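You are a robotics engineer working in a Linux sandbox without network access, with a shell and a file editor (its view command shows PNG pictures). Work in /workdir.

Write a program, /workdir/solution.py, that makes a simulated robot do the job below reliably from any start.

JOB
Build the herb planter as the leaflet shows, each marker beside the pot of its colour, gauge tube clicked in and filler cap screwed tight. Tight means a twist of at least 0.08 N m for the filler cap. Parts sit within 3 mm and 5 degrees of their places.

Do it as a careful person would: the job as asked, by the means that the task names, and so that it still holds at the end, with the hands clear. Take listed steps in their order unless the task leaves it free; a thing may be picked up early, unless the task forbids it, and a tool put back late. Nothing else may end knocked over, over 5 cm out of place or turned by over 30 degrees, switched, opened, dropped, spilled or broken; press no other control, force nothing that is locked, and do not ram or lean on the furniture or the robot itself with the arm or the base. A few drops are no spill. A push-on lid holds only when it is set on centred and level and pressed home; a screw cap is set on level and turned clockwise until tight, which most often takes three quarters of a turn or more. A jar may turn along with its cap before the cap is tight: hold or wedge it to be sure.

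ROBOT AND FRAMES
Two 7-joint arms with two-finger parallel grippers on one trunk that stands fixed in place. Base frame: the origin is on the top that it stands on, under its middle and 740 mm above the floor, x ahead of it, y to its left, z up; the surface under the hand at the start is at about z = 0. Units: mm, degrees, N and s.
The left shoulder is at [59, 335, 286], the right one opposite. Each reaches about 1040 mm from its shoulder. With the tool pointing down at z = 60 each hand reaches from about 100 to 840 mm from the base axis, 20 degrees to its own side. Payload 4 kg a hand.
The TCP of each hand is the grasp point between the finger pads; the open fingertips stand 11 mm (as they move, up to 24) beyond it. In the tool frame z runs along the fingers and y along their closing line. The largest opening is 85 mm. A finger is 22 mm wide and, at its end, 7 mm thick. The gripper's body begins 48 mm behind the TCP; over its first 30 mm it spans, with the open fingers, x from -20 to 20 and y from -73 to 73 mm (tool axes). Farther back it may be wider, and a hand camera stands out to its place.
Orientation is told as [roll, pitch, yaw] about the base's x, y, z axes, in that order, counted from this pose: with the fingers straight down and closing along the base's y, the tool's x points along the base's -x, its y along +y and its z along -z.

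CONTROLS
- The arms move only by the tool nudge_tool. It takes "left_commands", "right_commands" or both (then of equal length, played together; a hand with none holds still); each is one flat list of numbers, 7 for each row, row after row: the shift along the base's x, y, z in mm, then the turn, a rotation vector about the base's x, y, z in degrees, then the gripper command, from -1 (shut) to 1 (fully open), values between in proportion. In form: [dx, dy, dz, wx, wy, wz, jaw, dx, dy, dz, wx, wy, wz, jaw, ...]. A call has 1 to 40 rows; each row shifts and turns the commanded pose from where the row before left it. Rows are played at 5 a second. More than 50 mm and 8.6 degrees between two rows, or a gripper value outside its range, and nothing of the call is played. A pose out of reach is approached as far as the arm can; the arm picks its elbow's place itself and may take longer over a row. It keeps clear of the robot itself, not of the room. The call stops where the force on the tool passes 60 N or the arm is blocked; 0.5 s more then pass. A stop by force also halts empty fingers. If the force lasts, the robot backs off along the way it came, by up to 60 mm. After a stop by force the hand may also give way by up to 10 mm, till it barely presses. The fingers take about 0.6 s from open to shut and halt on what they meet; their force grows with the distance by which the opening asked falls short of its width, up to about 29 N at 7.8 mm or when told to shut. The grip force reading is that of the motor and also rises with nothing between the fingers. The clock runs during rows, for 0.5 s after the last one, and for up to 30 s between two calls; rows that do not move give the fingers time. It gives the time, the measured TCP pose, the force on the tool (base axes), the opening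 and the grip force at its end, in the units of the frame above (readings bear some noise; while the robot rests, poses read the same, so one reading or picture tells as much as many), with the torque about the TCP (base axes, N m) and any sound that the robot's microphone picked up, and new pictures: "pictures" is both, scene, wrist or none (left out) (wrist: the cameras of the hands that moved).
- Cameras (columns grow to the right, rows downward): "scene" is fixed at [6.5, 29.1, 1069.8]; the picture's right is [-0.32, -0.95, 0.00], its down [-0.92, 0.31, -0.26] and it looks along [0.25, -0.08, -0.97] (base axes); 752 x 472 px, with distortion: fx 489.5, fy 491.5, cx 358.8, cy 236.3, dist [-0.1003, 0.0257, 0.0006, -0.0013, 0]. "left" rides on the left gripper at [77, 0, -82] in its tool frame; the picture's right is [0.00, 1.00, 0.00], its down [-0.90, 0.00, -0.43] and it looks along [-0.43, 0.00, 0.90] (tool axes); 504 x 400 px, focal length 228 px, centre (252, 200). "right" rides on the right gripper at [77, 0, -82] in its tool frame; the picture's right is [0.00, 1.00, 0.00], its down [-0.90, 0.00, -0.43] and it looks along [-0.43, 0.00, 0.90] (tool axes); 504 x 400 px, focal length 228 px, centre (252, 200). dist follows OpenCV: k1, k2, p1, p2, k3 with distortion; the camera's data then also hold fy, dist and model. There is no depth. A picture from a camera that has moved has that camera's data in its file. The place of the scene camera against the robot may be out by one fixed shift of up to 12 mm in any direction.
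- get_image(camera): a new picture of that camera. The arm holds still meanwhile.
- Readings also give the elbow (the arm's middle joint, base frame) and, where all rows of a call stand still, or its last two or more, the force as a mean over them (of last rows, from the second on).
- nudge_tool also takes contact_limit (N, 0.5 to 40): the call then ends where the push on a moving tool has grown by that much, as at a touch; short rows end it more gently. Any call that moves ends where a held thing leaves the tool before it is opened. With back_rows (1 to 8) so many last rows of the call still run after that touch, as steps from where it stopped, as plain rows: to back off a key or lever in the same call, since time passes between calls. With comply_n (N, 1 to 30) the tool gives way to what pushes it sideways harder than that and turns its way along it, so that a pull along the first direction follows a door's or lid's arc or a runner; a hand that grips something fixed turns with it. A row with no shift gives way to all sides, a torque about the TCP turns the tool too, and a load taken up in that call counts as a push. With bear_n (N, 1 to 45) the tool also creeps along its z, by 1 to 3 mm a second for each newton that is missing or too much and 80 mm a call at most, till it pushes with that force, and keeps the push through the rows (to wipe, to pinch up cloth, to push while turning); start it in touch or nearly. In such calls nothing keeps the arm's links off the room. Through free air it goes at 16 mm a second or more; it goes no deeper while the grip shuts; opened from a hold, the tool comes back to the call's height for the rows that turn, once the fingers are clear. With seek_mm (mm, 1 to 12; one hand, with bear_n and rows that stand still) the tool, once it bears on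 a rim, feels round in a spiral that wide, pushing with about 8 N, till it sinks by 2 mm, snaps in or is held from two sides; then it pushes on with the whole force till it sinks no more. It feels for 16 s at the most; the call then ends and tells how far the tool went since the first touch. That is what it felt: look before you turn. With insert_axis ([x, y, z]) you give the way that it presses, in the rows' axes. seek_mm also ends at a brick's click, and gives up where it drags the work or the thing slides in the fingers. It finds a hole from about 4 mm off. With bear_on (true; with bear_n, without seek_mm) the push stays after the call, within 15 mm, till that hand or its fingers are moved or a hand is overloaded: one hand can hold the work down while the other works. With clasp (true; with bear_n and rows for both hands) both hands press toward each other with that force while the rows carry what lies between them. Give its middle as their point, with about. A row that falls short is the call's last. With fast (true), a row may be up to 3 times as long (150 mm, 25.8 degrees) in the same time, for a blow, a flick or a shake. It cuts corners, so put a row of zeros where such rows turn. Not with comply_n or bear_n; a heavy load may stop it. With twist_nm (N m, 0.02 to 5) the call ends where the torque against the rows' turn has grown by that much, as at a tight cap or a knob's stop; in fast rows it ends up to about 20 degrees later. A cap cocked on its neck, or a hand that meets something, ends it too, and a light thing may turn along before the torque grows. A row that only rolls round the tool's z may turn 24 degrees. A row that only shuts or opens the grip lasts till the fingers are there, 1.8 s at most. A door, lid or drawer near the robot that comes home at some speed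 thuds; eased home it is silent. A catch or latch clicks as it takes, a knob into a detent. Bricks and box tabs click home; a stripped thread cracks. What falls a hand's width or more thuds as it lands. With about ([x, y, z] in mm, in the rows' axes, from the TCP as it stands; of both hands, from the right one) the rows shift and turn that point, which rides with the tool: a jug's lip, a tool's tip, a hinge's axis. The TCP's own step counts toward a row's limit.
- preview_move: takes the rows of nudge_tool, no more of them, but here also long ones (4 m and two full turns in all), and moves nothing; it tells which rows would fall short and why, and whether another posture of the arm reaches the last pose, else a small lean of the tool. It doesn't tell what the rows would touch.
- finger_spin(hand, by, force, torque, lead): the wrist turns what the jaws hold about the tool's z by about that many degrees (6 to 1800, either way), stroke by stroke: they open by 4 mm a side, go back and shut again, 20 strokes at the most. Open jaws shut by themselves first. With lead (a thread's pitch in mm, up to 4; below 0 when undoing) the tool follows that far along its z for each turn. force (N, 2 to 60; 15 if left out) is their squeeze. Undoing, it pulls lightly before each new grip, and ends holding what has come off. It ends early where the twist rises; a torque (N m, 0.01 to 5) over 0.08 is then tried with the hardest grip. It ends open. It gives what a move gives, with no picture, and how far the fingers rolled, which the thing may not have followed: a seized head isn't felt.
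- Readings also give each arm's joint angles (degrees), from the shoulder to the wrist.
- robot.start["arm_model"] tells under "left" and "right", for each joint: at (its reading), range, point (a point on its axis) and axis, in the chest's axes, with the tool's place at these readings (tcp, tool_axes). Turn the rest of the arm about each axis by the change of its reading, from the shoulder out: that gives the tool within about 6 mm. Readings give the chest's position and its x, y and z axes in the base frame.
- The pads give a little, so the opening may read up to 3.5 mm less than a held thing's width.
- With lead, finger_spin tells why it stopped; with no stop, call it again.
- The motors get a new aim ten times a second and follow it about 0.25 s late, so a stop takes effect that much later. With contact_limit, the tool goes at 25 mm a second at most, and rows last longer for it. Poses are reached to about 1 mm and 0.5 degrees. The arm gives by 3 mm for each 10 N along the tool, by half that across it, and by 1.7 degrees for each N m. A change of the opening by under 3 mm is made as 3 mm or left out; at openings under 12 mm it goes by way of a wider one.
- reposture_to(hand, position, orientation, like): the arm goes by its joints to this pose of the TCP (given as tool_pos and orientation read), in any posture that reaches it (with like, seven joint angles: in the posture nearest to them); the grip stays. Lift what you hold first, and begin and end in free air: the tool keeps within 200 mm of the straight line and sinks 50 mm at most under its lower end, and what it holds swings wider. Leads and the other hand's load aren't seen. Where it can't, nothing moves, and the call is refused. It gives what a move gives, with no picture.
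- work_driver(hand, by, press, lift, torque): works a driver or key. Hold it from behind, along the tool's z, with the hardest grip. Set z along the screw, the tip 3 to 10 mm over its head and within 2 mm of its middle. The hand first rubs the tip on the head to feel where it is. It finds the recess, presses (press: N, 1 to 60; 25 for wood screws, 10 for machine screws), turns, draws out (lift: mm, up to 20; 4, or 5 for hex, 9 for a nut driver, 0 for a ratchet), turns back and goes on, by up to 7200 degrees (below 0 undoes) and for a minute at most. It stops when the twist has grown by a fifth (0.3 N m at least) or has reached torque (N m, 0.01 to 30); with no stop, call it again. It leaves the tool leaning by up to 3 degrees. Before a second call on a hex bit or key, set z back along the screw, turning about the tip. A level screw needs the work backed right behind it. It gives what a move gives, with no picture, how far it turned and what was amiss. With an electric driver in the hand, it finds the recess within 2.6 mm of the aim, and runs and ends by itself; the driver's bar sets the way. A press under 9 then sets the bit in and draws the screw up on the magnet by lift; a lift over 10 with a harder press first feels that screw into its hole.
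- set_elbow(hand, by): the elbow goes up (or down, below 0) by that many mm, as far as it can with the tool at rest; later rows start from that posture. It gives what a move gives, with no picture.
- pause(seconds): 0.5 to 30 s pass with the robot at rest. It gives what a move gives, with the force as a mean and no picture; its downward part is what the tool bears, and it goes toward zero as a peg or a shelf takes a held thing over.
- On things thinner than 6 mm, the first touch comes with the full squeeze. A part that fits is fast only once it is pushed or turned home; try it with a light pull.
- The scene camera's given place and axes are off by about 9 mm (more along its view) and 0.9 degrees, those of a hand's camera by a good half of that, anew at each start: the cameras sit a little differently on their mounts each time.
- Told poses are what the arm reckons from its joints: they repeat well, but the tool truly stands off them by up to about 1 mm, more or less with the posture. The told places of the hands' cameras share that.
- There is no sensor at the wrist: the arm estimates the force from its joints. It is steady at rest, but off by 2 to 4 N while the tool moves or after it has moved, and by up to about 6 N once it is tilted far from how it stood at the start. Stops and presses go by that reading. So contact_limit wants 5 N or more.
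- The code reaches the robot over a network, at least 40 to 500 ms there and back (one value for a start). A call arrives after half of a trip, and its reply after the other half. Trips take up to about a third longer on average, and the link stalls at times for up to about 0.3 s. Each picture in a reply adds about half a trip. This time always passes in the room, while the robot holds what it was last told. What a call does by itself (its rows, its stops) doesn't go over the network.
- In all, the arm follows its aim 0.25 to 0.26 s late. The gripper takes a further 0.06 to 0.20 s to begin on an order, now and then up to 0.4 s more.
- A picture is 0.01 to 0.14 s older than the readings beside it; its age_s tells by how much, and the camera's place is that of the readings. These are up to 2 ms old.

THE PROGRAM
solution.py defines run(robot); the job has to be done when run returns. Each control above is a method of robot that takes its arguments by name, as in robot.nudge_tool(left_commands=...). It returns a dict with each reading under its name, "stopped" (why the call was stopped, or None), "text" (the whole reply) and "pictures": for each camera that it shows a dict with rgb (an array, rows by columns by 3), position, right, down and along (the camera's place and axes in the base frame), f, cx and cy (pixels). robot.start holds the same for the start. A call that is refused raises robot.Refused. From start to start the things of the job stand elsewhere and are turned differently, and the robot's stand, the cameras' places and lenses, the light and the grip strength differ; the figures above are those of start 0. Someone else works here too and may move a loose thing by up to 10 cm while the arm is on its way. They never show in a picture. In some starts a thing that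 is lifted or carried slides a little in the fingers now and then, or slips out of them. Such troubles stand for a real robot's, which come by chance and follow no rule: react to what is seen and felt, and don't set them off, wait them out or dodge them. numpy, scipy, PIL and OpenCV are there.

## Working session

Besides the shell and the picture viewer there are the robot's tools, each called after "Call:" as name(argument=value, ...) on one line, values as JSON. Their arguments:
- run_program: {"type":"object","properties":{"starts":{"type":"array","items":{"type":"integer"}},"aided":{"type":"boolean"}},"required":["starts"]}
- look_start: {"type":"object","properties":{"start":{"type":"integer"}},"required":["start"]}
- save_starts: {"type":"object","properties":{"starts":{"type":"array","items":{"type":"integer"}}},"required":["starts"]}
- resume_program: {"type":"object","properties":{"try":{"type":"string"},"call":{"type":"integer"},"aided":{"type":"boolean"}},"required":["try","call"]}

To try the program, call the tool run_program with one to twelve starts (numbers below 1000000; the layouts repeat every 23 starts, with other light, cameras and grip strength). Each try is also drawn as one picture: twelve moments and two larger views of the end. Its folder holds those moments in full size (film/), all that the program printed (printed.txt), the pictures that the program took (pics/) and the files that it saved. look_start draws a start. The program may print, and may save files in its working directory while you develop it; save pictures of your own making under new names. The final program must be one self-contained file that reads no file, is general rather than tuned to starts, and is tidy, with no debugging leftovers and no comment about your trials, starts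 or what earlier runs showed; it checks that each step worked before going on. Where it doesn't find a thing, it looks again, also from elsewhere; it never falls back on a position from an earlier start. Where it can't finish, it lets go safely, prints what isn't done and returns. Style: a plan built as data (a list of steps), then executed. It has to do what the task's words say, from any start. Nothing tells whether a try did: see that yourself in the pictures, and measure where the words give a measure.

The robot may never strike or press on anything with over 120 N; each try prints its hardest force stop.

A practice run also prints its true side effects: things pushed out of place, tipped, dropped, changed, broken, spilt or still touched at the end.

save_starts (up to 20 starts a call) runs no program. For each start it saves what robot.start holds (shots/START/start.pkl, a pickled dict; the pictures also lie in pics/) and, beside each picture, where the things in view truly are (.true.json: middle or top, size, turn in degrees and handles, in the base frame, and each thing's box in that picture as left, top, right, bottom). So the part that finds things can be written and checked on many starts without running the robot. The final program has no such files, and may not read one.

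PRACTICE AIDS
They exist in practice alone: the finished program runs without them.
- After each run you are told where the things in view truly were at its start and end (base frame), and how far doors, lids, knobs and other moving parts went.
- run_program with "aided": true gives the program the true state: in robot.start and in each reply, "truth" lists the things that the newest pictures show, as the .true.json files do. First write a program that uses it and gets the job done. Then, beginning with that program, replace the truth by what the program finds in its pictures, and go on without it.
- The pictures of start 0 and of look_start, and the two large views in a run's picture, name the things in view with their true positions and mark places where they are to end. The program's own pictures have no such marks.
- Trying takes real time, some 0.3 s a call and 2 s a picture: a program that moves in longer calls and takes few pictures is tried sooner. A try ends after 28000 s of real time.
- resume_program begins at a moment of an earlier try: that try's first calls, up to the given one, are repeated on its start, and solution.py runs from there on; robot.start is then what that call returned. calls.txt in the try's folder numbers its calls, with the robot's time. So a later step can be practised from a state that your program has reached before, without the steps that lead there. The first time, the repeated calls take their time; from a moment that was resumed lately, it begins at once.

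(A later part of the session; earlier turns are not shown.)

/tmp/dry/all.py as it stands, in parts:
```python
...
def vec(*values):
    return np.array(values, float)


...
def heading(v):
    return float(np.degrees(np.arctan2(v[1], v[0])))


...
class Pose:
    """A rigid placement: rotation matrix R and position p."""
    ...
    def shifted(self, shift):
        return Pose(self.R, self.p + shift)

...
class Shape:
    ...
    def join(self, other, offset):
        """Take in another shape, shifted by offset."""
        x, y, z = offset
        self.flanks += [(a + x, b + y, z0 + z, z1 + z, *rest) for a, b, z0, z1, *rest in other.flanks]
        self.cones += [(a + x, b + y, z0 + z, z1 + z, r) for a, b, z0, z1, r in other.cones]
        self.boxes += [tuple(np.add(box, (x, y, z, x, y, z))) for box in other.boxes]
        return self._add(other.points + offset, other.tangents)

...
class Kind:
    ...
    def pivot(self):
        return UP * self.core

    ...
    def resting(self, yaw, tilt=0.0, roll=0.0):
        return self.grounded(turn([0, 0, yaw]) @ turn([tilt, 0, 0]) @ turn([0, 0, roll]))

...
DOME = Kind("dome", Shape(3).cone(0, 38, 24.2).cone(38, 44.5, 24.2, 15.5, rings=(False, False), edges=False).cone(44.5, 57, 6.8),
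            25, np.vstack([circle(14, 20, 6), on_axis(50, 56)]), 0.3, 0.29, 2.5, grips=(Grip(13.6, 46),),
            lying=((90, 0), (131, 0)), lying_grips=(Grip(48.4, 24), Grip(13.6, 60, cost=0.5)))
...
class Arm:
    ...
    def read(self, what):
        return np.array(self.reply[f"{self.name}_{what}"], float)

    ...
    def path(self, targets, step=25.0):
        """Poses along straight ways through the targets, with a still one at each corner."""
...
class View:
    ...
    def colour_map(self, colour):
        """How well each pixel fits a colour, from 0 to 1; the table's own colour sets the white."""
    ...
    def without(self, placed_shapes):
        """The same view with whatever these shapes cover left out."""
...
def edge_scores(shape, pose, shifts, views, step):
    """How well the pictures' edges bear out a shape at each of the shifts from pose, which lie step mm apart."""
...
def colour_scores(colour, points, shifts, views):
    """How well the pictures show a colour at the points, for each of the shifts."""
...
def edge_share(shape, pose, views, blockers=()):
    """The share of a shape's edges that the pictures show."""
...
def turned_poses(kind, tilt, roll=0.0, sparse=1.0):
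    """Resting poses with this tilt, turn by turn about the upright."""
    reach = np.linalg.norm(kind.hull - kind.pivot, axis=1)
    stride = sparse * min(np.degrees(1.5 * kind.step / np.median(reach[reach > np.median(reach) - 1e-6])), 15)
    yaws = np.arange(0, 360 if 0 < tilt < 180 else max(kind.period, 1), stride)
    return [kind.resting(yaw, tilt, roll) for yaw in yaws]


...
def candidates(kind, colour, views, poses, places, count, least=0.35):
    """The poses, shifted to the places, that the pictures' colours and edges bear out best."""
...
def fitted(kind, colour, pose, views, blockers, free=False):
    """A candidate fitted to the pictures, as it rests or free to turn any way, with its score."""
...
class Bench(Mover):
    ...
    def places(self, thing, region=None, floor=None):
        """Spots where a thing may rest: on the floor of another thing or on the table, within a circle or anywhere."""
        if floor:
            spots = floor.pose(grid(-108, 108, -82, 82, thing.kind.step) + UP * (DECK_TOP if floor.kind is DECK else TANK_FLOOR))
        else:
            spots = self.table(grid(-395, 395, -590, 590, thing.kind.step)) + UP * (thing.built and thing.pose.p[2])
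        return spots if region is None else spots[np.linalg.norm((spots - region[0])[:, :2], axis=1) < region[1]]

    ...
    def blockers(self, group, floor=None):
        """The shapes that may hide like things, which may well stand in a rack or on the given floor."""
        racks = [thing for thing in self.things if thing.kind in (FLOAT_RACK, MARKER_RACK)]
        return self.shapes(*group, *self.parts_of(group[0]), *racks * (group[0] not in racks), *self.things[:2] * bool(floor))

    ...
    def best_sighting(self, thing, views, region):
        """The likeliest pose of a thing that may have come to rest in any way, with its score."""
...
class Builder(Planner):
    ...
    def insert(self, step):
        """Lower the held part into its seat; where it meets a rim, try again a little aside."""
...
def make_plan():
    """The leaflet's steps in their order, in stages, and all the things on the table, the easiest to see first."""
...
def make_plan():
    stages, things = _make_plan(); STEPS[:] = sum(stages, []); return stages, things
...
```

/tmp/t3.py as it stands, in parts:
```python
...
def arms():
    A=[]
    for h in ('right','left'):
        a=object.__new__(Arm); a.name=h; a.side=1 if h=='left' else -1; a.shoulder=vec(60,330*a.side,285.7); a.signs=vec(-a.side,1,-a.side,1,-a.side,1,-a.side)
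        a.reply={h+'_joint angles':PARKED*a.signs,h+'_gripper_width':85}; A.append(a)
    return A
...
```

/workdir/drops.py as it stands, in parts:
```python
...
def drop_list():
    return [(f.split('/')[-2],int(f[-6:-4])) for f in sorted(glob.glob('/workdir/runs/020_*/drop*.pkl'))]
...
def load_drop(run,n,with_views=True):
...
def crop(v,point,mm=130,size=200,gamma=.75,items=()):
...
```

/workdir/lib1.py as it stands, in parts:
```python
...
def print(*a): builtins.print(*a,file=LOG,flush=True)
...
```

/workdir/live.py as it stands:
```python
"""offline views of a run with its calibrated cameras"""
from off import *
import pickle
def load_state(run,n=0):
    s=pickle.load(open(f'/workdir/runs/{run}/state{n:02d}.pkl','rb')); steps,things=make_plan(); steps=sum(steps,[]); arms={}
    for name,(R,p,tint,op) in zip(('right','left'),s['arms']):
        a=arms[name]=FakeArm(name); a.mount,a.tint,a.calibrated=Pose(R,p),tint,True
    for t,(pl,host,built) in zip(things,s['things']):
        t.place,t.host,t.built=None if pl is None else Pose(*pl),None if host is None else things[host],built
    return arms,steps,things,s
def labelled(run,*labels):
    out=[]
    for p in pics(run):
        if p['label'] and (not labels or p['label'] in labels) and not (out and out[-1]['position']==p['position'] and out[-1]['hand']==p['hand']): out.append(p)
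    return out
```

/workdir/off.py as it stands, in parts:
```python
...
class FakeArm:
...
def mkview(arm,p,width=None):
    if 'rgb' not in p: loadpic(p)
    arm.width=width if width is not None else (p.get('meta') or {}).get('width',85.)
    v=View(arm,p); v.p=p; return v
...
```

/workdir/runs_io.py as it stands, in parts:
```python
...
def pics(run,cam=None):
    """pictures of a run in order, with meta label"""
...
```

View /workdir/v/a.png

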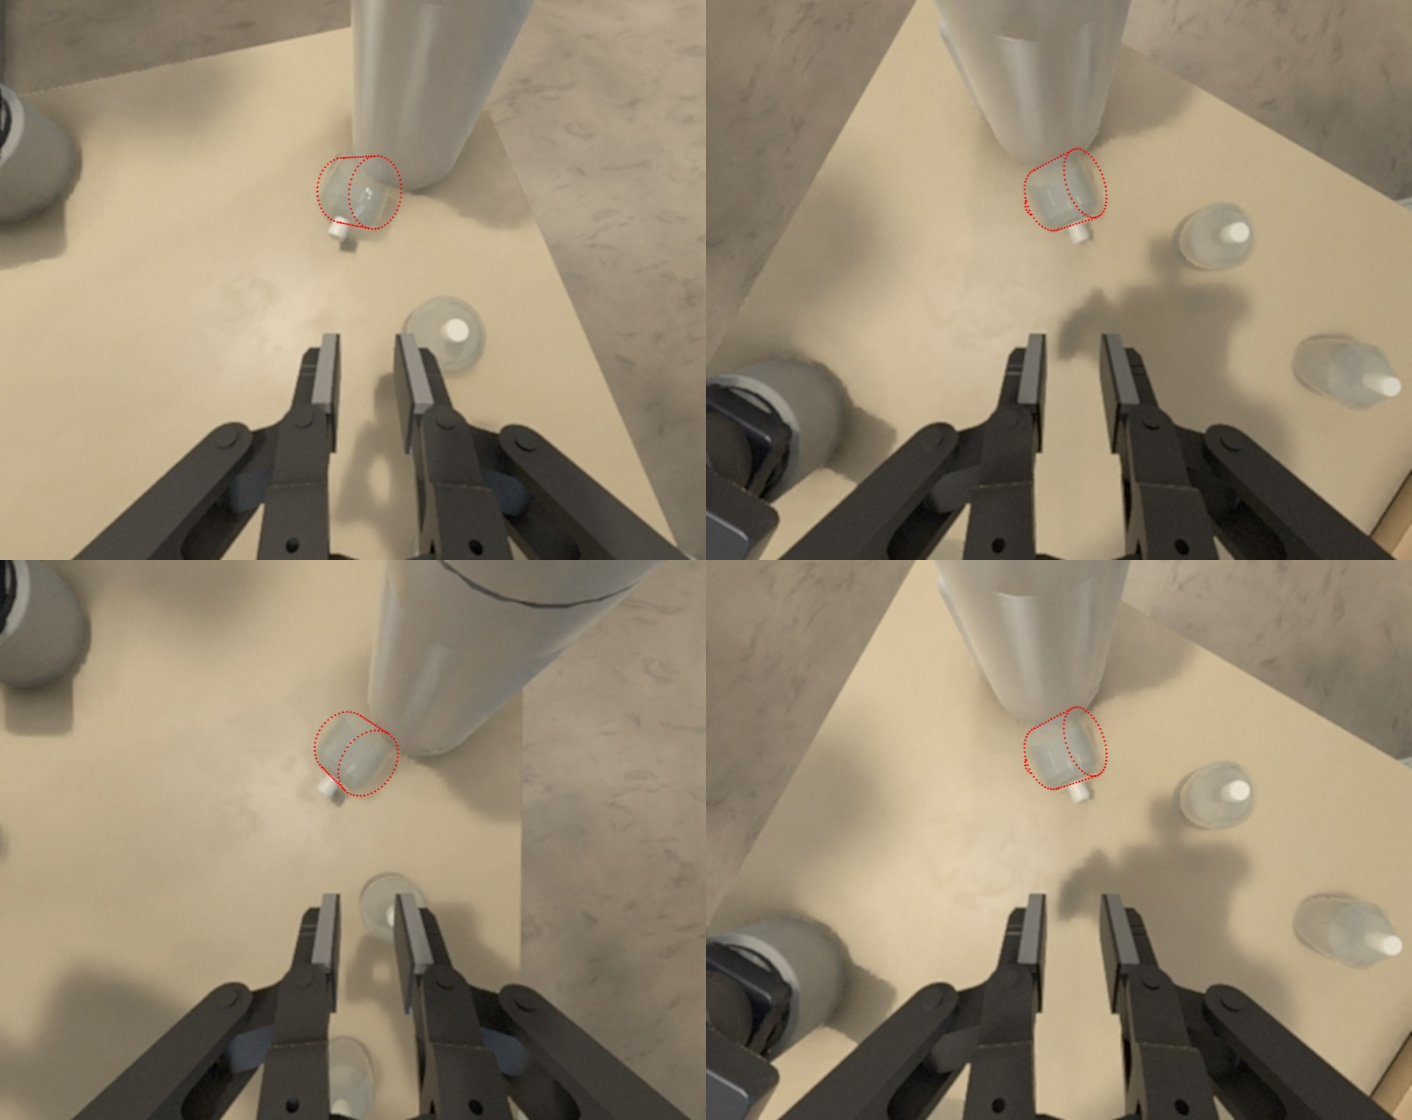

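```bash
cd /workdir && for s in 33 25 23 26 27; do echo "=== $s"; sed -n '/^STEP 12/,$p' runs/022_start$s/log.txt | grep -E "^STEP|TROUBLE|GIVEN|stopover|drag|INJECTED|UNCONF|sighted|t at \[|shut on|set down" | cut -c1-150 | awk '/^STEP/{if(buf~/TROUBLE|stopover/)printf "%s",buf; buf=""} {buf=buf $0 "\n"} END{if(buf~/TROUBLE/)printf "%s",buf}' | sed -n '1,/^STEP 18 yellow marker call 434/p'; done; for s in 33 25 23; do sed -n '1,/^STEP 12/p' runs/022_start$s/log.txt | grep -E "TROUBLE|stopover|UNCONF|SLID"; done
```

```text
=== 33
STEP 15 dome call 386 t 957 cpu 125 real 1600
   left at [379.1 401.2  -0.6] tilt 0 lean 0 width 13.6 opening 33.6 [ 12.6  26.7   0.  127.3   0.   26.  -72.6]
    shut on 13.6 44.9 left -0.1 [ 1.  -0.4  0.6  0.1 -0.   0.2]
   INJECTED from 69 [-19.1 -11.    0. ] [ 0.8  0.4 40. ]
  TROUBLE injected drop
   sighted dome 3 0.71 [405.2 360.8  23.7] -0 0 | 0.48 [415.7 361.   25.8] 76 131 | 0.47 [415.6 359.4  21.7] 74 137
   sighted dome 4 0.64 [405.4 360.9  23.8] 0 0 | 0.32 [404.9 360.6  25.5] 143 131 | 0.31 [408.7 359.9  25.2] -100 131
   left at [405.4 360.9  -1.2] tilt 0 lean 0 width 13.6 opening 33.6 [   5.1   28.3    0.   123.8    0.    27.9 -110.1]
    shut on 13.6 44.5 left -0.2 [ 0.2 -0.9  0.8 -0.2 -0.2  0.2]
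STEP 18 yellow marker call 455 t 1116 cpu 137 real 1865
   left at [442.9   8.5   1.1] tilt 0 lean 0 width 4.8 opening 24.8 [ -22.1   44.6   29.4   94.7  -27.6   48.  -146.5]
    shut on 4.8 42.3 left -0.1 [-1.1 -0.6  1.4  0.   0.2  0. ]
   INJECTED from 33 [-3.8 -4.1  0. ] [-4.3  0.7 40. ]
  TROUBLE injected drop
   sighted yellow marker 3 0.74 [412.9 -27.9   2.3] -32 95 | 0.74 [412.9 -27.9   2.3] -32 95 | 0.64 [412.9 -27.9   2. ] -32 95
   sighted yellow marker 4 0.68 [412.5 -27.2   3.6] -32 95 | 0.59 [412.5 -27.3   3.4] -32 97 | 0.59 [412.5 -27.3   3.4] -32 97
   stopover cost 4.63 [543.4 265.4   0. ] yaw 0 tilt 0
   left at [436.8  11.7   7.3] tilt 95 lean 50 width 29.6 opening 49.6 [-68.8  67.4   0.   67.9 -38.2  82.3 145.4]
    shut on 29.9 45.3 left -0.2 [-0.9  1.2  0.8  0.2  0.1 -0.1]
    set down, left 2.2
   sighted yellow marker 4 0.82 [545.  263.3  45.7] -2 0 | 0.82 [544.9 263.3  45.7] 179 0 | 0.35 [544.9 263.2  45.5] 26 0
   left at [545.  263.3  -0.3] tilt 0 lean 0 width 4.8 opening 24.8 [-7.8 41.3  0.  95.4  0.  43.4  6.3]
    shut on 4.8 42.2 left 0.5 [ 0.6  1.   0.9  0.2  0.2 -0.2]
=== 25
STEP 15 dome call 395 t 1029 cpu 124 real 1674
   left at [455.  -53.7   0.5] tilt 0 lean 0 width 13.6 opening 33.6 [-44.2  46.4   0.   82.1  -0.   51.5 -45.8]
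    shut on 13.6 43.6 left 0.2 [-0.3 -0.5  1.  -0.1  0.1 -0. ]
   INJECTED from 64 [22. -0. -0.] [12.3 -3.7 40. ]
  TROUBLE injected drop
   sighted dome 3 0.67 [454.5 -46.2  24.3] -0 0 | 0.38 [456.1 -46.8  27.6] -107 131 | 0.38 [ 308.  -206.8   91.6] -16 131
   sighted dome 4 0.61 [454.9 -45.7  25.2] -0 0 | 0.33 [456.  -44.2  28.7] -6 131 | 0.32 [456.7 -45.9  28.7] -82 131
   left at [454.9 -45.7   0.2] tilt 0 lean 0 width 13.6 opening 33.6 [-43.6  45.8   0.   83.5  -0.   50.7 -46.4]
    shut on 13.6 43.7 left 0.2 [-0.4 -0.9  0.5  0.1  0.1 -0. ]
STEP 17 purple marker call 452 t 1170 cpu 137 real 1900
   left at [614.9 126.4  -0.5] tilt 0 lean 10 width 4.8 opening 24.8 [-23.8  46.9   0.   83.3  -9.7  42.6  47.9]
    shut on 4.8 41.2 left -0.9 [ 0.5 -0.1  0.7  0.1  0.2  0.1]
   INJECTED from 69 [ 0.7 -4.6  0. ] [-12.2 -15.   40. ]
  TROUBLE injected drop
   sighted purple marker 3 0.69 [571.6  99.8  15.8] 29 72 | 0.69 [571.6  99.8  15.9] 29 72 | 0.63 [571.9  99.9  16.6] 31 70
   sighted purple marker 4 0.71 [571.6 100.   16.1] 29 72 | 0.71 [571.6 100.1  16.1] 29 72 | 0.63 [571.7 100.1  16.2] 29 71
   stopover cost 8.98 [581.1 330.8   2.7] yaw 90 tilt 72
   left at [609.8 121.3   1.9] tilt 72 lean 20 width 4.8 opening 24.8 [-16.2  60.8   0.   61.5  14.8  72.6  39. ]
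    shut on 5.6 41.0 left -0.3 [ 0.6  0.6  0.7 -0.   0.1 -0.1]
    set down, left 1.1
   sighted purple marker 4 0.70 [581.8 286.   15.6] 90 72 | 0.70 [581.8 286.   15.6] 90 72 | 0.67 [582.2 285.2  15.9] 91 72
   stopover cost 5.30 [581.1 287.1   0. ] yaw 60 tilt 0
   left at [581.8 329.8   1.4] tilt 72 lean 40 width 4.8 opening 24.8 [-26.   60.2   0.   76.6 -38.4  68.5 -41.4]
    shut on 4.8 41.5 left -0.3 [ 0.7 -0.5  1.2  0.   0.1 -0.1]
    set down, left 0.5
   sighted purple marker 4 0.80 [582.9 287.8  45.2] 60 0 | 0.38 [582.8 287.8  45.7] 35 0 | 0.31 [582.2 286.6  48.9] 60 25
   left at [582.9 287.8  -0.8] tilt 0 lean 10 width 4.8 opening 24.8 [   0.7   47.4    0.    82.4   10.4   55.8 -127. ]
    shut on 4.8 41.4 left -0.3 [-1.  -0.2  1.4 -0.2  0.2  0.1]
=== 23
STEP 13 dome call 350 t 919 cpu 122 real 1506
   right at [379.8 300.1  -0.2] tilt 0 lean 12 width 13.6 opening 33.6 [63.4 57.7  0.  58.   0.9 52.4 -3.9]
    shut on 13.7 22.9 left -0.4 [ 0.4  1.  -0.2 -0.  -0.1  0.3]
   INJECTED from 44 [-19.1  11.    0. ] [-0.7  2.8 40. ]
  TROUBLE injected drop
   sighted dome 3 0.70 [384.4 297.6  23.2] -0 0 | 0.37 [386.5 298.2  27.3] -76 131 | 0.34 [384.8 299.7  26.9] -27 131
   sighted dome 4 0.64 [384.4 297.6  24. ] -0 0 | 0.34 [386.1 297.8  26.5] -63 131 | 0.31 [386.4 297.8  27. ] -64 136
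   left at [384.4 297.6  -1. ] tilt 0 lean 12 width 13.6 opening 33.6 [   5.5   28.8    0.   124.6   21.1   32.7 -128.9]
    shut on 13.7 22.6 left 0.3 [-1.6 -0.6  0.6 -0.1 -0.   0.3]
STEP 17 purple marker call 436 t 1109 cpu 137 real 1821
   right at [467.2 209.6   5.2] tilt 0 lean 0 width 4.8 opening 24.8 [52.8 62.8  0.  45.5  0.  71.7 37.3]
    shut on 4.8 20.7 left -0.7 [-0.4  0.4 -0.2 -0.1  0.2 -0.1]
   INJECTED from 100 [8.1 1.6 0. ] [-8.7  8.7 40. ]
  TROUBLE injected drop
   sighted purple marker 3 0.73 [519.2 176.7   3.4] 16 95 | 0.64 [519.2 176.8   3.3] 16 97 | 0.64 [519.2 176.7   3.5] 16 95
   sighted purple marker 4 0.74 [519.3 177.    3.2] 16 95 | 0.74 [519.3 177.    3.2] 16 95 | 0.66 [519.4 177.    3.1] 17 95
   stopover cost 11.18 [548.7 260.1   2.7] yaw -120 tilt 72
   left at [506.3 220.9   6.9] tilt 95 lean 30 width 5.6 opening 25.6 [-30.3  57.1   0.   77.  -21.4  70.1 -31.6]
    shut on 6.1 21.9 left 0.3 [-0.7 -0.8  0.7  0.1  0.2  0. ]
    set down, left -2.4
   sighted purple marker 4 0.74 [570.4 298.8   3.4] 150 95 | 0.65 [570.4 298.9   3.4] 150 94 | 0.65 [570.5 298.8   3.4] 150 94
   stopover cost 4.26 [330.6 118.    0. ] yaw 90 tilt 0
   left at [547.6 259.1   7.1] tilt 95 lean 50 width 29.6 opening 49.6 [  16.2   73.5    0.    51.6   32.2   94.6 -145.3]
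    shut on 30.0 22.4 left -0.6 [-1.1 -0.4  0.  -0.2  0.1  0.2]
    set down, left 1.0
   sighted purple marker 4 0.77 [329.5 119.1  46.4] 90 0 | 0.39 [329.5 119.2  46.8] 114 0 | 0.35 [328.2 118.8  46.6] -88 14
   right at [329.5 119.1   0.4] tilt 0 lean 0 width 4.8 opening 24.8 [58.8 43.8  0.  89.4 -0.  46.8 31.3]
    shut on 4.8 19.8 left -0.3 [-0.1  0.4 -0.4  0.1  0.1  0.2]
=== 26
STEP 13 dome call 583 t 1690 cpu 289 real 2910
   right at [276.9 227.4   0.4] tilt 0 lean 0 width 13.6 opening 33.6 [  68.7   51.8    0.    70.    -0.    58.2 -113.7]
  TROUBLE the dome was not found
   sighted dome 3 0.67 [207.8 192.3  24.9] 0 0 | 0.37 [198.1 193.2  24.6] -95 131 | 0.36 [208.3 194.4  28.6] -17 131
   sighted dome 4 0.60 [208.1 192.7  25.2] -0 0 | 0.33 [208.9 193.2  25.6] -130 131 | 0.30 [210.2 193.3  29. ] -64 131
   right at [208.1 192.7   0.2] tilt 0 lean 0 width 13.6 opening 33.6 [  74.2   45.6    0.    83.9   -0.    50.5 -119.2]
    shut on 13.6 29.0 left 0.2 [ 0.2  0.1 -0.2  0.   0.1  0.2]
   INJECTED from 48 [15.6 15.6 -0. ] [-0.2 -0.9 40. ]
  TROUBLE injected drop
   sighted dome 3 0.67 [180.  214.7  24.6] -0 0 | 0.37 [181.7 213.4  28.3] -120 131 | 0.36 [181.8 215.9  27.1] -69 131
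   sighted dome 4 0.58 [180.6 215.2  24.8] -0 0 | 0.32 [186.8 218.9  19.5] 142 137 | 0.31 [180.2 213.9  26.3] -179 131
   right at [180.6 215.2  -0.2] tilt 0 lean 0 width 13.6 opening 33.6 [  77.5   47.3    0.    80.3   -0.    52.4 -122.5]
    shut on 13.6 28.9 left -0.3 [ 0.3  0.2  0.1 -0.3 -0.1 -0. ]
=== 27
STEP 14 dome call 350 t 936 cpu 113 real 1529
   right at [200.3 247.6   0.9] tilt 0 lean 0 width 13.6 opening 33.6 [ 76.3  51.3   0.   71.   -0.   57.7 -76.3]
    shut on 13.7 29.4 left -0.1 [ 0.5 -0.5 -0.2 -0.2  0.2  0.2]
   INJECTED from 74 [ 0. 22. -0.] [10.3 -0.8 40. ]
  TROUBLE injected drop
   sighted dome 3 0.67 [137.9 247.7  25.8] -0 0 | 0.42 [130.5 254.1  22.4] -122 131 | 0.41 [130.3 253.9  23.5] -123 131
   sighted dome 4 0.64 [138.  248.   24.9] 0 0 | 0.36 [139.  247.5  26.8] -117 131 | 0.35 [137.  257.5  22.6] -170 131
   right at [138.  248.   -0.1] tilt 0 lean 12 width 13.6 opening 33.6 [  76.6   46.3    0.    83.7  -14.6   44.6 -111.7]
    shut on 13.7 29.8 left -0.4 [-0.7 -0.2 -0.7 -0.   0.2 -0.1]
STEP 18 yellow marker call 434 t 1144 cpu 128 real 1868
   stopover cost 3.74 [ 543.4 -484.6    0. ] yaw 90 tilt 0
   stopover cost 4.13 [376.9 -96.1  15.6] yaw 30 tilt 94
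   stopover cost 4.06 [ 251.1 -582.9   -0. ] yaw -150 tilt 0
  TROUBLE the deck was not found
   stopover cost 3.91 [ 281.1 -612.9   -0. ] yaw -150 tilt 0
   stopover cost 2.30 [ 414.7 -281.4   15.6] yaw 150 tilt 94
    SLID
  TROUBLE the deck was not found
   stopover cost 5.77 [ 150.6 -632.    -0. ] yaw 30 tilt 0
   stopover cost 5.96 [ 254.1 -540.5   15.6] yaw 150 tilt 94
```

```bash
cd /workdir && for s in 25 23; do echo "=== $s"; sed -n '/^STEP 5/,/^STEP 6/p' runs/022_start$s/log.txt | grep -vE "colours|foot seen" | cut -c1-190; done; grep -B8 -A8 SLID runs/022_start25/log.txt runs/022_start23/log.txt -h | cut -c1-150 | head -40
```

```text
=== 25
STEP 5 deck call 138 t 388 cpu 90 real 640
   direct cost inf
   stopover cost 4.06 [ 251.1 -582.9   -0. ] yaw -150 tilt 0
   right at [ 184.2 -528.1   -0.3] tilt 0 lean 20 width 12 opening 32.0 [-66.4  34.7   0.  127.2 -10.   37.6  -9.1]
    refit deck 1 share 0.84 moved [0.4 0.2 0.  0.  0.  0. ] z -0.3
    refit deck 2 share 0.05 moved [-0. -0.  0.  0.  0.  0.] z -0.2
  TROUBLE the deck was not found
   sighted deck 3 0.86 [ 235.9 -550.6   12.6] 99 0 | 0.51 [ 244.6 -609.3   12.7] -82 0 | 0.45 [ 247.6 -629.4   12.6] 98 0
   sighted deck 4 0.89 [ 235.9 -550.4   12.3] 99 0 | 0.51 [ 244.7 -609.6   12.4] -82 0 | 0.42 [ 236.  -550.5   12.1] -81 0
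   direct cost inf
   stopover cost 3.91 [ 281.1 -612.9   -0. ] yaw -150 tilt 0
   right at [ 235.9 -550.4    0.3] tilt 0 lean 10 width 12 opening 32.0 [-56.3  32.2   0.  127.7  -8.6  29.5 -17.3]
    refit deck 1 share 0.87 moved [ 0.3 -0.  -0.2  0.   0.   0. ] z 0.1
    refit deck 2 share 0.78 moved [ 0.  -0.  -0.1 -0.   0.  -0. ] z -0.0
      truth planter deck [ 0.2  0.9 16. ] -1 0
    shut on 12.1 43.0 left -0.2 [ 0.4 -0.3  0.1 -0.1  0.  -0. ]
    in hand support 0.69 y -0.2 [-0.5 -0.3  0.2 -0.   0.1  0. ]
    goal cost 0.45 rise 7 [-43.3  34.7   0.  120.5  19.9  29.2  55.4]
    held 0.65 / 0.66 width 12.1 [ 0.3 -0.  -0.   0.  -0.1  0. ]
      [168 nudge_tool t=477] stopped in row 9 (right hand): TOUCH
    set down, left -0.1
    open T -0.02
   sighted deck 4 0.89 [ 282.1 -613.6   12.1] -150 0 | 0.53 [ 334.2 -583.6   12.3] 30 0 | 0.42 [ 282.1 -613.7   12.1] 30 0
   direct cost 2.27
   right at [ 282.1 -613.6    0.1] tilt 0 lean 30 width 12 opening 32.0 [-77.5  40.1   0.  120.8 -48.3  39.7 -29.2]
    refit deck 1 share 0.84 moved [-0.2  0.3 -0.2  0.  -0.   0. ] z -0.1
    refit deck 2 share 0.76 moved [ 0.3  0.   0.3  0.  -0.  -0. ] z 0.2
      truth planter deck [ 0.6 -1.4 15.8] 0 0
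    shut on 12.1 43.5 left -0.4 [-0.7 -0.9  0.3 -0.  -0.  -0.1]
    in hand support 0.65 y -0.5 [-0.2  0.3  0.2  0.  -0.1 -0. ]
    goal cost 0.59 rise 14 [ 61.6  28.1   0.  131.1  22.6  48.4  15.8]
    held 0.67 / 0.67 width 12.1 [ 0.2 -0.  -0.   0.  -0.1 -0. ]
      [193 nudge_tool t=532] stopped in row 7 (right hand): TOUCH
    lowered [0. 0. 0.] left 0.2 off [-0.4 -0.1  0.2] F [-3.  -0.2  1.2]
    open T 0.29
    check deck 1 share 0.77 judge 0.77 [-0.5 -0.2  0.7  0.1 -0.1 -0.1]
      truth planter tank [ 0.6  1.  30.4] 0 0
      truth planter deck [-0.5  0.1 69.4] 0 0
STEP 6 filler cap call 195 t 536 cpu 100 real 820
=== 23
STEP 5 deck call 134 t 373 cpu 92 real 625
   direct cost 3.39
   right at [ 197.1 -535.3   -0.2] tilt 0 lean 10 width 12 opening 32.0 [-45.6  29.3   0.  137.8  23.5  20.5  31. ]
    refit deck 1 share 0.84 moved [ 0.3 -0.4  0.3 -0.  -0.  -0. ] z 0.1
    refit deck 2 share 0.07 moved [ 0. -0.  0. -0. -0. -0.] z 0.1
  TROUBLE the deck was not found
   sighted deck 3 0.86 [ 133.7 -475.1   12.1] 5 0 | 0.51 [  73.4 -480.1   11.6] -175 0 | 0.46 [ 153.3 -473.4   11.8] -175 0
   sighted deck 4 0.86 [ 133.7 -475.4   11.8] 5 0 | 0.48 [  73.6 -480.5   11.7] -175 0 | 0.40 [ 133.9 -475.4   11.9] -175 0
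   direct cost inf
   stopover cost 5.77 [ 150.6 -632.    -0. ] yaw 30 tilt 0
   right at [ 133.7 -475.4   -0.2] tilt 0 lean 30 width 12 opening 32.0 [-29.1  36.5   0.  139.9  30.9  33.1   3.7]
    refit deck 1 share 0.86 moved [ 0.6 -0.2  0.1  0.  -0.   0. ] z -0.1
    refit deck 2 share 0.74 moved [ 0.3  0.1  0.3  0.  -0.  -0. ] z 0.2
      truth planter deck [-1.6  0.5 15.8] 0 0
    shut on 12.0 22.8 left -0.6 [ 0.1 -0.1  0.2  0.1  0.1  0. ]
    in hand support 0.63 y 0.2 [ 0.2 -0.1 -0.1 -0.   0.  -0. ]
    goal cost 0.50 rise 7 [-43.6  37.8   0.  130.8  57.1  34.8  19.4]
    held 0.65 / 0.65 width 12.0 [-0.1 -0.1  0.   0.   0.   0. ]
      [163 nudge_tool t=453] stopped in row 8 (right hand): TOUCH
    set down, left -0.0
    open T -0.09
   sighted deck 4 0.88 [ 149.9 -632.1   12. ] 30 0 | 0.50 [  97.9 -661.9   12.1] -150 0 | 0.41 [ 149.7 -632.2   11.9] -150 0
   direct cost 1.62
   right at [ 149.9 -632.1    0. ] tilt 0 lean 20 width 12 opening 32.0 [-91.1  35.8   0.  123.4 -30.5  35.3 -31.8]
    refit deck 1 share 0.82 moved [ 0.1 -0.2 -0.1 -0.   0.  -0. ] z -0.1
    refit deck 2 share 0.78 moved [ 0.  -0.   0.1 -0.   0.  -0. ] z -0.0
      truth planter deck [-0.9  0.7 16. ] 0 0
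    shut on 12.0 23.0 left -0.7 [-0.6  0.4  0.7 -0.1 -0.2 -0.1]
    in hand support 0.69 y 0.3 [ 0.3 -0.  -0.1 -0.  -0.1 -0. ]
    goal cost 0.39 rise 14 [ 45.9  27.7   0.  122.4  19.2  46.2  28.6]
    held 0.64 / 0.64 width 12.0 [-0.1  0.1  0.1 -0.   0.1 -0. ]
      [185 nudge_tool t=514] stopped in row 7 (right hand): TOUCH
    lowered [0. 0. 0.] left 0.4 off [0.2 0.5 0.4] F [-0.4 -0.9 -2.6]
    open T -0.17
    check deck 1 share 0.76 judge 0.76 [ 0.2  0.7  0.3  0.2  0.1 -0. ]
      truth planter tank [ 0.8  0.1 30.4] 0 0
      truth planter deck [ 0.8  0.1 69.4] 0 0
STEP 6 filler cap call 187 t 517 cpu 99 real 795
   stopover cost 2.30 [ 414.7 -281.4   15.6] yaw 150 tilt 94
   right at [ 381.1 -242.7   16.3] tilt 95 lean 10 width 20.4 opening 40.4 [ 12.6  40.3   0.  110.1  -2.5  39.6  -7.1]
    refit gauge tube 1 share 0.59 moved [-0.   0.6  0.2  0.   0.2 -0. ] z 16.9
    refit gauge tube 2 share 0.63 moved [ 0.   0.4  0.3  0.  -0.1  0. ] z 17.2
    shut on 20.4 43.8 left 0.3 [ 0.3  0.5 -0.4  0.   0.  -0.2]
    in hand support 0.33 y -0.2 [0.  0.9 1.  1.1 0.  0. ]
    goal cost 0.11 rise 7 [ 18.2  40.1   0.  110.7  11.   37.2  32.6]
    held 0.31 / 0.49 width 20.4 [-0.   5.1 -1.4  4.9 -0.  -0. ]
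    SLID
      [251 nudge_tool t=689] stopped in row 7 (right hand): TOUCH
    set down, left 4.7
    open T 0.20
   sighted gauge tube 4 0.62 [ 427.2 -250.4   12.9] 148 94 | 0.55 [ 427.3 -250.3   13. ] 148 94 | 0.42 [ 429.1 -247.1   13.2] 148 95
   direct cost 1.94
   left at [ 409.8 -278.3   15.5] tilt 94 lean 50 width 20.4 opening 40.4 [ -35.8   68.5    0.    64.9   60.6   61.3 -124.3]
    refit gauge tube 1 share 0.63 moved [-0.7 -0.3  1.7  0.  -0.3  0. ] z 15.0
    refit gauge tube 2 share 0.54 moved [ 0.4  0.   0.2  0.  -0.1  0. ] z 15.1
--
    shut on 4.8 20.1 left -0.2 [ 0.3 -0.8  0.7 -0.2 -0.1 -0.2]
    in hand support 0.00 y -0.0 [ 0.  0.  0.  0.  0. -0.]
    goal cost 1.31 rise 22 [-56.7  46.8   0.   71.8   0.   61.4 -34.8]
    held 0.24 / 0.38 width 4.8 [-0.   0.   2.8  0.  -0.   0. ]
    refit deck 1 share 0.66 moved [-0.2  0.3 -0.3 -0.   0.   0.1] z 53.4
    check green marker 1 share 0.25 judge 0.00 [-0.9  0.8  0.1  0.7  0.7 -0.2]
    empty False
    held 0.36 / 0.58 width 4.8 [ 0.   0.  -3.5 -0.  -0.  -0. ]
    SLID
    refit deck 2 share 0.56 moved [ 0.1  0.1 -0.1 -0.   0.  -0.1] z 53.3
    foot seen off by [-0. -0. -0.]
      [434 nudge_tool t=1105] stopped in row 10 (left hand): TOUCH
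    lowered [0. 0. 0.] left 1.0 off [-0.2  0.2  1. ] F [ 0.6 -0.1  2.5]
    open T 0.04
    check green marker 1 share 0.75 judge 0.75 [ 0.2  0.6  0.9  0.6  0.  -0.1]
      truth green marker [-33.8  72.7  24.7] 0 0
STEP 17 purple marker call 436 t 1109 cpu 137 real 1821
```

```bash
cd /workdir && cat /tmp/t3.py | head -30; cat /tmp/t6.py; ls /tmp/*.pkl; cat > /tmp/t12.py <<'E'
import sys; sys.path.insert(0,'/workdir')
from drops import *
import builtins; builtins.log=lambda *a:None
for run,n in drop_list():
    b,thing,views,spot,T=load_drop(run,n,False)
    if thing.kind is DOME: print(run,n,T and (T['centre'],T['tilt'],T['yaw']))
E
python3 /tmp/t12.py
```

```text
import sys; sys.path.insert(0,'/workdir')
from drops import *
import off
off.log=lambda *a:None
out={**pickle.load(open('/tmp/t1_0.pkl','rb')),**pickle.load(open('/tmp/t1_1.pkl','rb'))}
class Rb:
    start={}
    class Refused(Exception): pass
def arms():
    A=[]
    for h in ('right','left'):
        a=object.__new__(Arm); a.name=h; a.side=1 if h=='left' else -1; a.shoulder=vec(60,330*a.side,285.7); a.signs=vec(-a.side,1,-a.side,1,-a.side,1,-a.side)
        a.reply={h+'_joint angles':PARKED*a.signs,h+'_gripper_width':85}; A.append(a)
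    return A
for k,((run,n),seen) in enumerate(sorted(out.items())):
    if k%2!=int(sys.argv[1]) or not seen: continue
    pose=Pose(*seen[0][1:])
    if pose.tilt<30: continue
    b,thing,_,spot,T=load_drop(run,n,False); b.arms=arms(); thing.place=pose; kind=thing.kind; t0=time.process_time()
    stages,_=make_plan(); step=[s for s in sum(stages,[]) if s.part.kind is kind and s.part.colour==thing.colour][0]
    tank,deck=b.things[:2]
    if step.host.kind is DECK: deck.place=tank.pose@upright(0,0,53)
    goals=spins(kind,(deck if step.host.kind is DECK else tank).pose@step.seat); line='%s %s:%d %.0f'%(kind.name[-6:],run[-2:],n,pose.tilt)
    for it in range(5):
        try: hold,rest=b.route(thing,goals)
        except Lost:
            try: arm,tool,shift=b.drag_route(thing); line+=' DRAG'; thing.place=thing.pose.shifted(shift); continue
            except Trouble as e: line+=' STUCK'; break
        except Trouble as e: line+=' NOWAY'; break
        line+=' -%s%.0f/w%.0f-> %s'%(hold.arm.name[0],180-hold.tool_for(thing.pose).tilt,hold.width,'goal' if rest is None else '%.0f'%rest.tilt)
import sys; sys.path.insert(0,'/workdir')
from drops import *
out={**pickle.load(open('/tmp/t1_0.pkl','rb')),**pickle.load(open('/tmp/t1_1.pkl','rb'))}
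rows=[]
for a in sys.argv[1:]:
    r,n=a.split(':'); run='020_start'+r; n=int(n)
    b,thing,views,spot,T=load_drop(run,n); pose=Pose(*out[run,n][0][1:])
    print(a,thing,pose(thing.kind.pivot),'table',b.table.inv()(pose.p),'leaflet',b.leaflet.p,pose.yaw,pose.tilt,T and (T['centre'],T['tilt']))
    rows.append(np.hstack([crop(v,pose(thing.kind.pivot),220,300,items=[(thing.kind.shape,pose)]) for v in (views*4)[:4]]))
cv2.imwrite('/workdir/v/a.png',np.vstack(rows)[:,:,::-1])
/tmp/m4.pkl
/tmp/t1_0.pkl
/tmp/t1_1.pkl
020_start14 2 ([245.0, 202.0, 29.0], 0, 170.0)
020_start14 7 ([66.0, 181.0, 29.0], 0, -151.0)
020_start14 13 ([245.0, 202.0, 29.0], 0, 170.0)
020_start15 2 None
020_start15 7 ([323.0, 244.0, 29.0], 0, 167.0)
020_start15 13 ([614.0, 202.0, 29.0], 0, 177.0)
020_start18 2 None
020_start18 7 ([184.0, 207.0, 29.0], 0, 71.0)
020_start19 2 ([307.0, 184.0, 29.0], 0, 130.0)
020_start19 7 ([252.0, 326.0, 29.0], 0, 143.0)
020_start19 13 ([99.0, 134.0, 29.0], 0, 122.0)
020_start20 2 ([87.0, 121.0, 29.0], 0, 177.0)
020_start20 7 ([498.0, 350.0, 29.0], 0, 159.0)
020_start20 13 ([146.0, 426.0, 23.0], 131, 100.0)
020_start21 2 ([517.0, 282.0, 23.0], 131, -87.0)
020_start21 7 ([329.0, 178.0, 29.0], 0, -143.0)
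020_start21 13 ([227.0, 289.0, 25.0], 90, 85.0)
020_start22 2 ([133.0, -40.0, 29.0], 0, 111.0)
020_start22 7 ([133.0, -40.0, 29.0], 0, 111.0)
020_start22 13 ([133.0, -40.0, 29.0], 0, 111.0)
```

```bash
cd /workdir && cat > /tmp/t13.py <<'E'
import sys; sys.path.insert(0,'/workdir')
from drops import *
import builtins,json; builtins.log=lambda *a:None
def case24():
    run='022_start24'; s=pickle.load(open(f'/workdir/runs/{run}/state13.pkl','rb')); _,things=make_plan(); arms={}
    for name,(R,p,tint,op) in zip(('right','left'),s['arms']):
        a=arms[name]=FakeArm(name); a.mount,a.tint,a.calibrated=Pose(R,p),tint,True
    for t,(pl,host,built) in zip(things,s['things']): t.place,t.host,t.built=None if pl is None else Pose(*pl),None if host is None else things[host],built
    b=object.__new__(Builder); b.things=things; b.table=Pose(*s['table']); b.leaflet=Pose(*s['leaflet']); b.ghosts=[]; b.hold=None; b.failures=[]
    thing=[t for t in things if t.kind is DOME and t.pose.tilt>30][0]
    M=[m for m in map(json.loads,open(f'/workdir/runs/{run}/meta.jsonl')) if 331<m['n']<359 and m['label']=='visit'][-4:]
    P=pics(run)
    views=[mkview(arms[m['hand']],dict([p for p in P if p['hand']==m['hand'] and np.abs(np.array(m['pos'])-p['position']).max()<0.06][-1]),m['width']) for m in M]
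    return b,thing,views,None,dict(centre=[117,266,25],tilt=90,yaw=54)
CASES=[('020_start20',13),('020_start21',2),('020_start21',13),None,('020_start14',7),('020_start19',7)]
def load(c): return load_drop(*c) if c else case24()
if __name__=='__main__':
    rows=[]
    for c in CASES[:4]:
        b,thing,views,spot,T=load(c); views=views[-4:]
        sc,pose=b.best_sighting(thing,views,(vec(*T['centre']),60))
        print(c,T['centre'],T['tilt'],T['yaw'],' | '.join('%.2f %s %.0f %.0f'%(s,p(DOME.pivot).round(),heading(p.R[:,2]),p.tilt) for s,p in b.seen[:4]))
        rows.append(np.hstack([crop(v,vec(*T['centre']),110,260,gamma=1,items=[(DOME.shape,pose)]*int(k==0)) for k,v in enumerate(views[:1]+(views*4)[:4])]))
    cv2.imwrite('/workdir/v/a.png',np.vstack(rows)[:,:,::-1])
E
timeout 280 python3 /tmp/t13.py
```

```text
('020_start20', 13) [146.0, 426.0, 23.0] 131 100.0 0.51 [146. 423.  26.] 129 137 | 0.49 [143. 428.  23.] 126 131 | 0.45 [147. 423.  27.] 123 136 | 0.39 [141. 417.  29.] 156 131
('020_start21', 2) [517.0, 282.0, 23.0] 131 -87.0 0.48 [514. 285.  23.] -18 131 | 0.44 [514. 285.  24.] -19 133 | 0.28 [509. 279.  22.] -59 139 | 0.26 [501. 289.  25.] -109 0
('020_start21', 13) [227.0, 289.0, 25.0] 90 85.0 0.48 [230. 290.  25.] 176 90 | 0.44 [230. 290.  25.] 175 87 | 0.34 [241. 288.  21.] -5 90 | 0.32 [242. 289.  24.] -6 94
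None [117, 266, 25] 90 54 0.27 [107. 273.  25.] 153 131 | 0.27 [106. 271.  25.] -125 90 | 0.25 [109. 275.  24.] 55 90 | 0.25 [108. 272.  26.] -140 131
```

View /workdir/v/a.png

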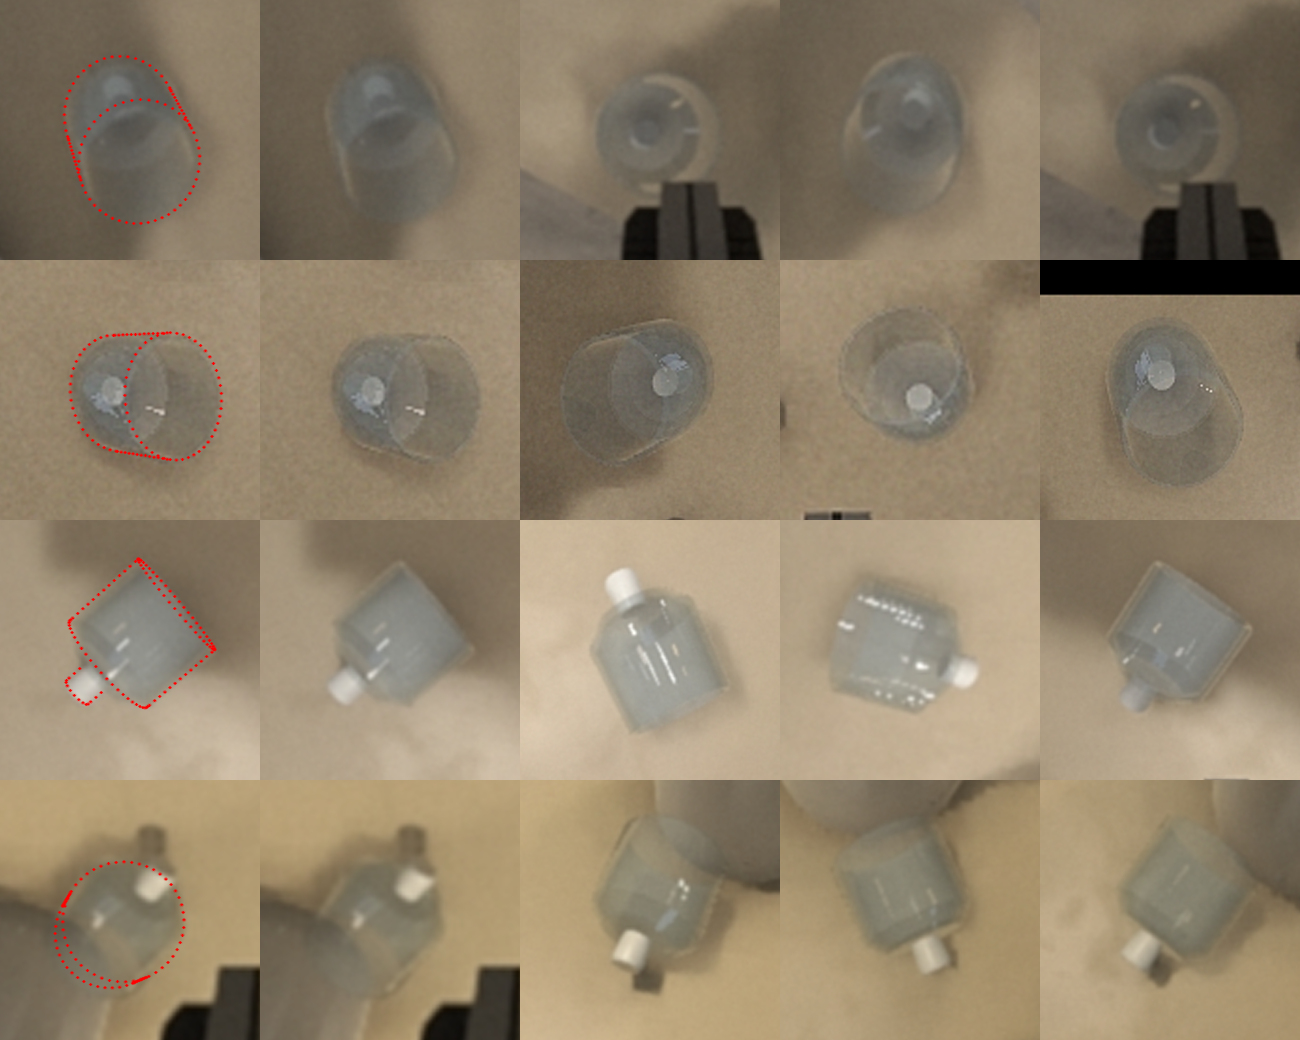

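```bash
cd /workdir && cat > /tmp/t14.py <<'E'
exec(open('/tmp/t13.py').read().split("if __name__")[0])
b,thing,views,_,T=case24()
others=b.blockers([thing])
true=DOME.resting(54,90).shifted(vec(114,268,0))
print(heading(true.R[:,2]))
s,p=fitted(DOME,'pale',true,views,others); print(s,p(DOME.pivot),heading(p.R[:,2]),edge_share(DOME.shape,p,views,others))
clear=[v.without(others) for v in views]
print('tint',colour_scores('pale',p(DOME.spots),np.zeros((1,3)),clear), colour_scores('pale',p(DOME.pivot[None]),np.zeros((1,3)),clear),'edge',edge_scores(DOME.shape,p,np.zeros((1,3)),clear,2.5))
for c in candidates(DOME,'pale',clear,turned_poses(DOME,90),b.places(thing,(vec(117,266,25),60)),1):
    print(c(DOME.pivot),heading(c.R[:,2]),colour_scores('pale',c(DOME.spots),np.zeros((1,3)),clear),edge_scores(DOME.shape,c,np.zeros((1,3)),clear,2.5))
rows=[]
for v in views:
    a=crop(v,vec(*T['centre']),130,300,gamma=1,items=[(DOME.shape,p)])
    w=copy.copy(v); w.rgb=np.dstack([v.colour_map('pale')*255,v.colour_map('pale')*255,v.without(others).clear*255]); rows.append(np.vstack([a,crop(w,vec(*T['centre']),130,300,gamma=1)]))
cv2.imwrite('/workdir/v/a.png',np.hstack(rows)[:,:,::-1]); print([v.arm.tint for v in views])
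E
timeout 280 python3 /tmp/t14.py
```

```text
-36.0
0.3357506704326024 [112.09 268.41  22.55] -34.12940049540846 0.3357506704326024
tint [0.93] [0.98] edge [0.44]
[113.27 270.84  24.2 ] -40.020491700908785 [0.94] [0.44]
[103.27 275.84  24.2 ] 145.61768198143002 [0.92] [0.38]
[105.77 270.84  24.2 ] -128.70316093441355 [0.74] [0.36]
[110.77 278.34  24.2 ] 59.938524897273666 [0.76] [0.34]
[113.27 270.84  24.2 ] -171.5427394764918 [0.93] [0.3]
[115.77 265.84  24.2 ] 131.337822467404 [0.97] [0.26]
[array([0.38, 0.07], dtype=float32), array([0.38, 0.07], dtype=float32), array([0.38, 0.07], dtype=float32), array([0.38, 0.07], dtype=float32)]
```

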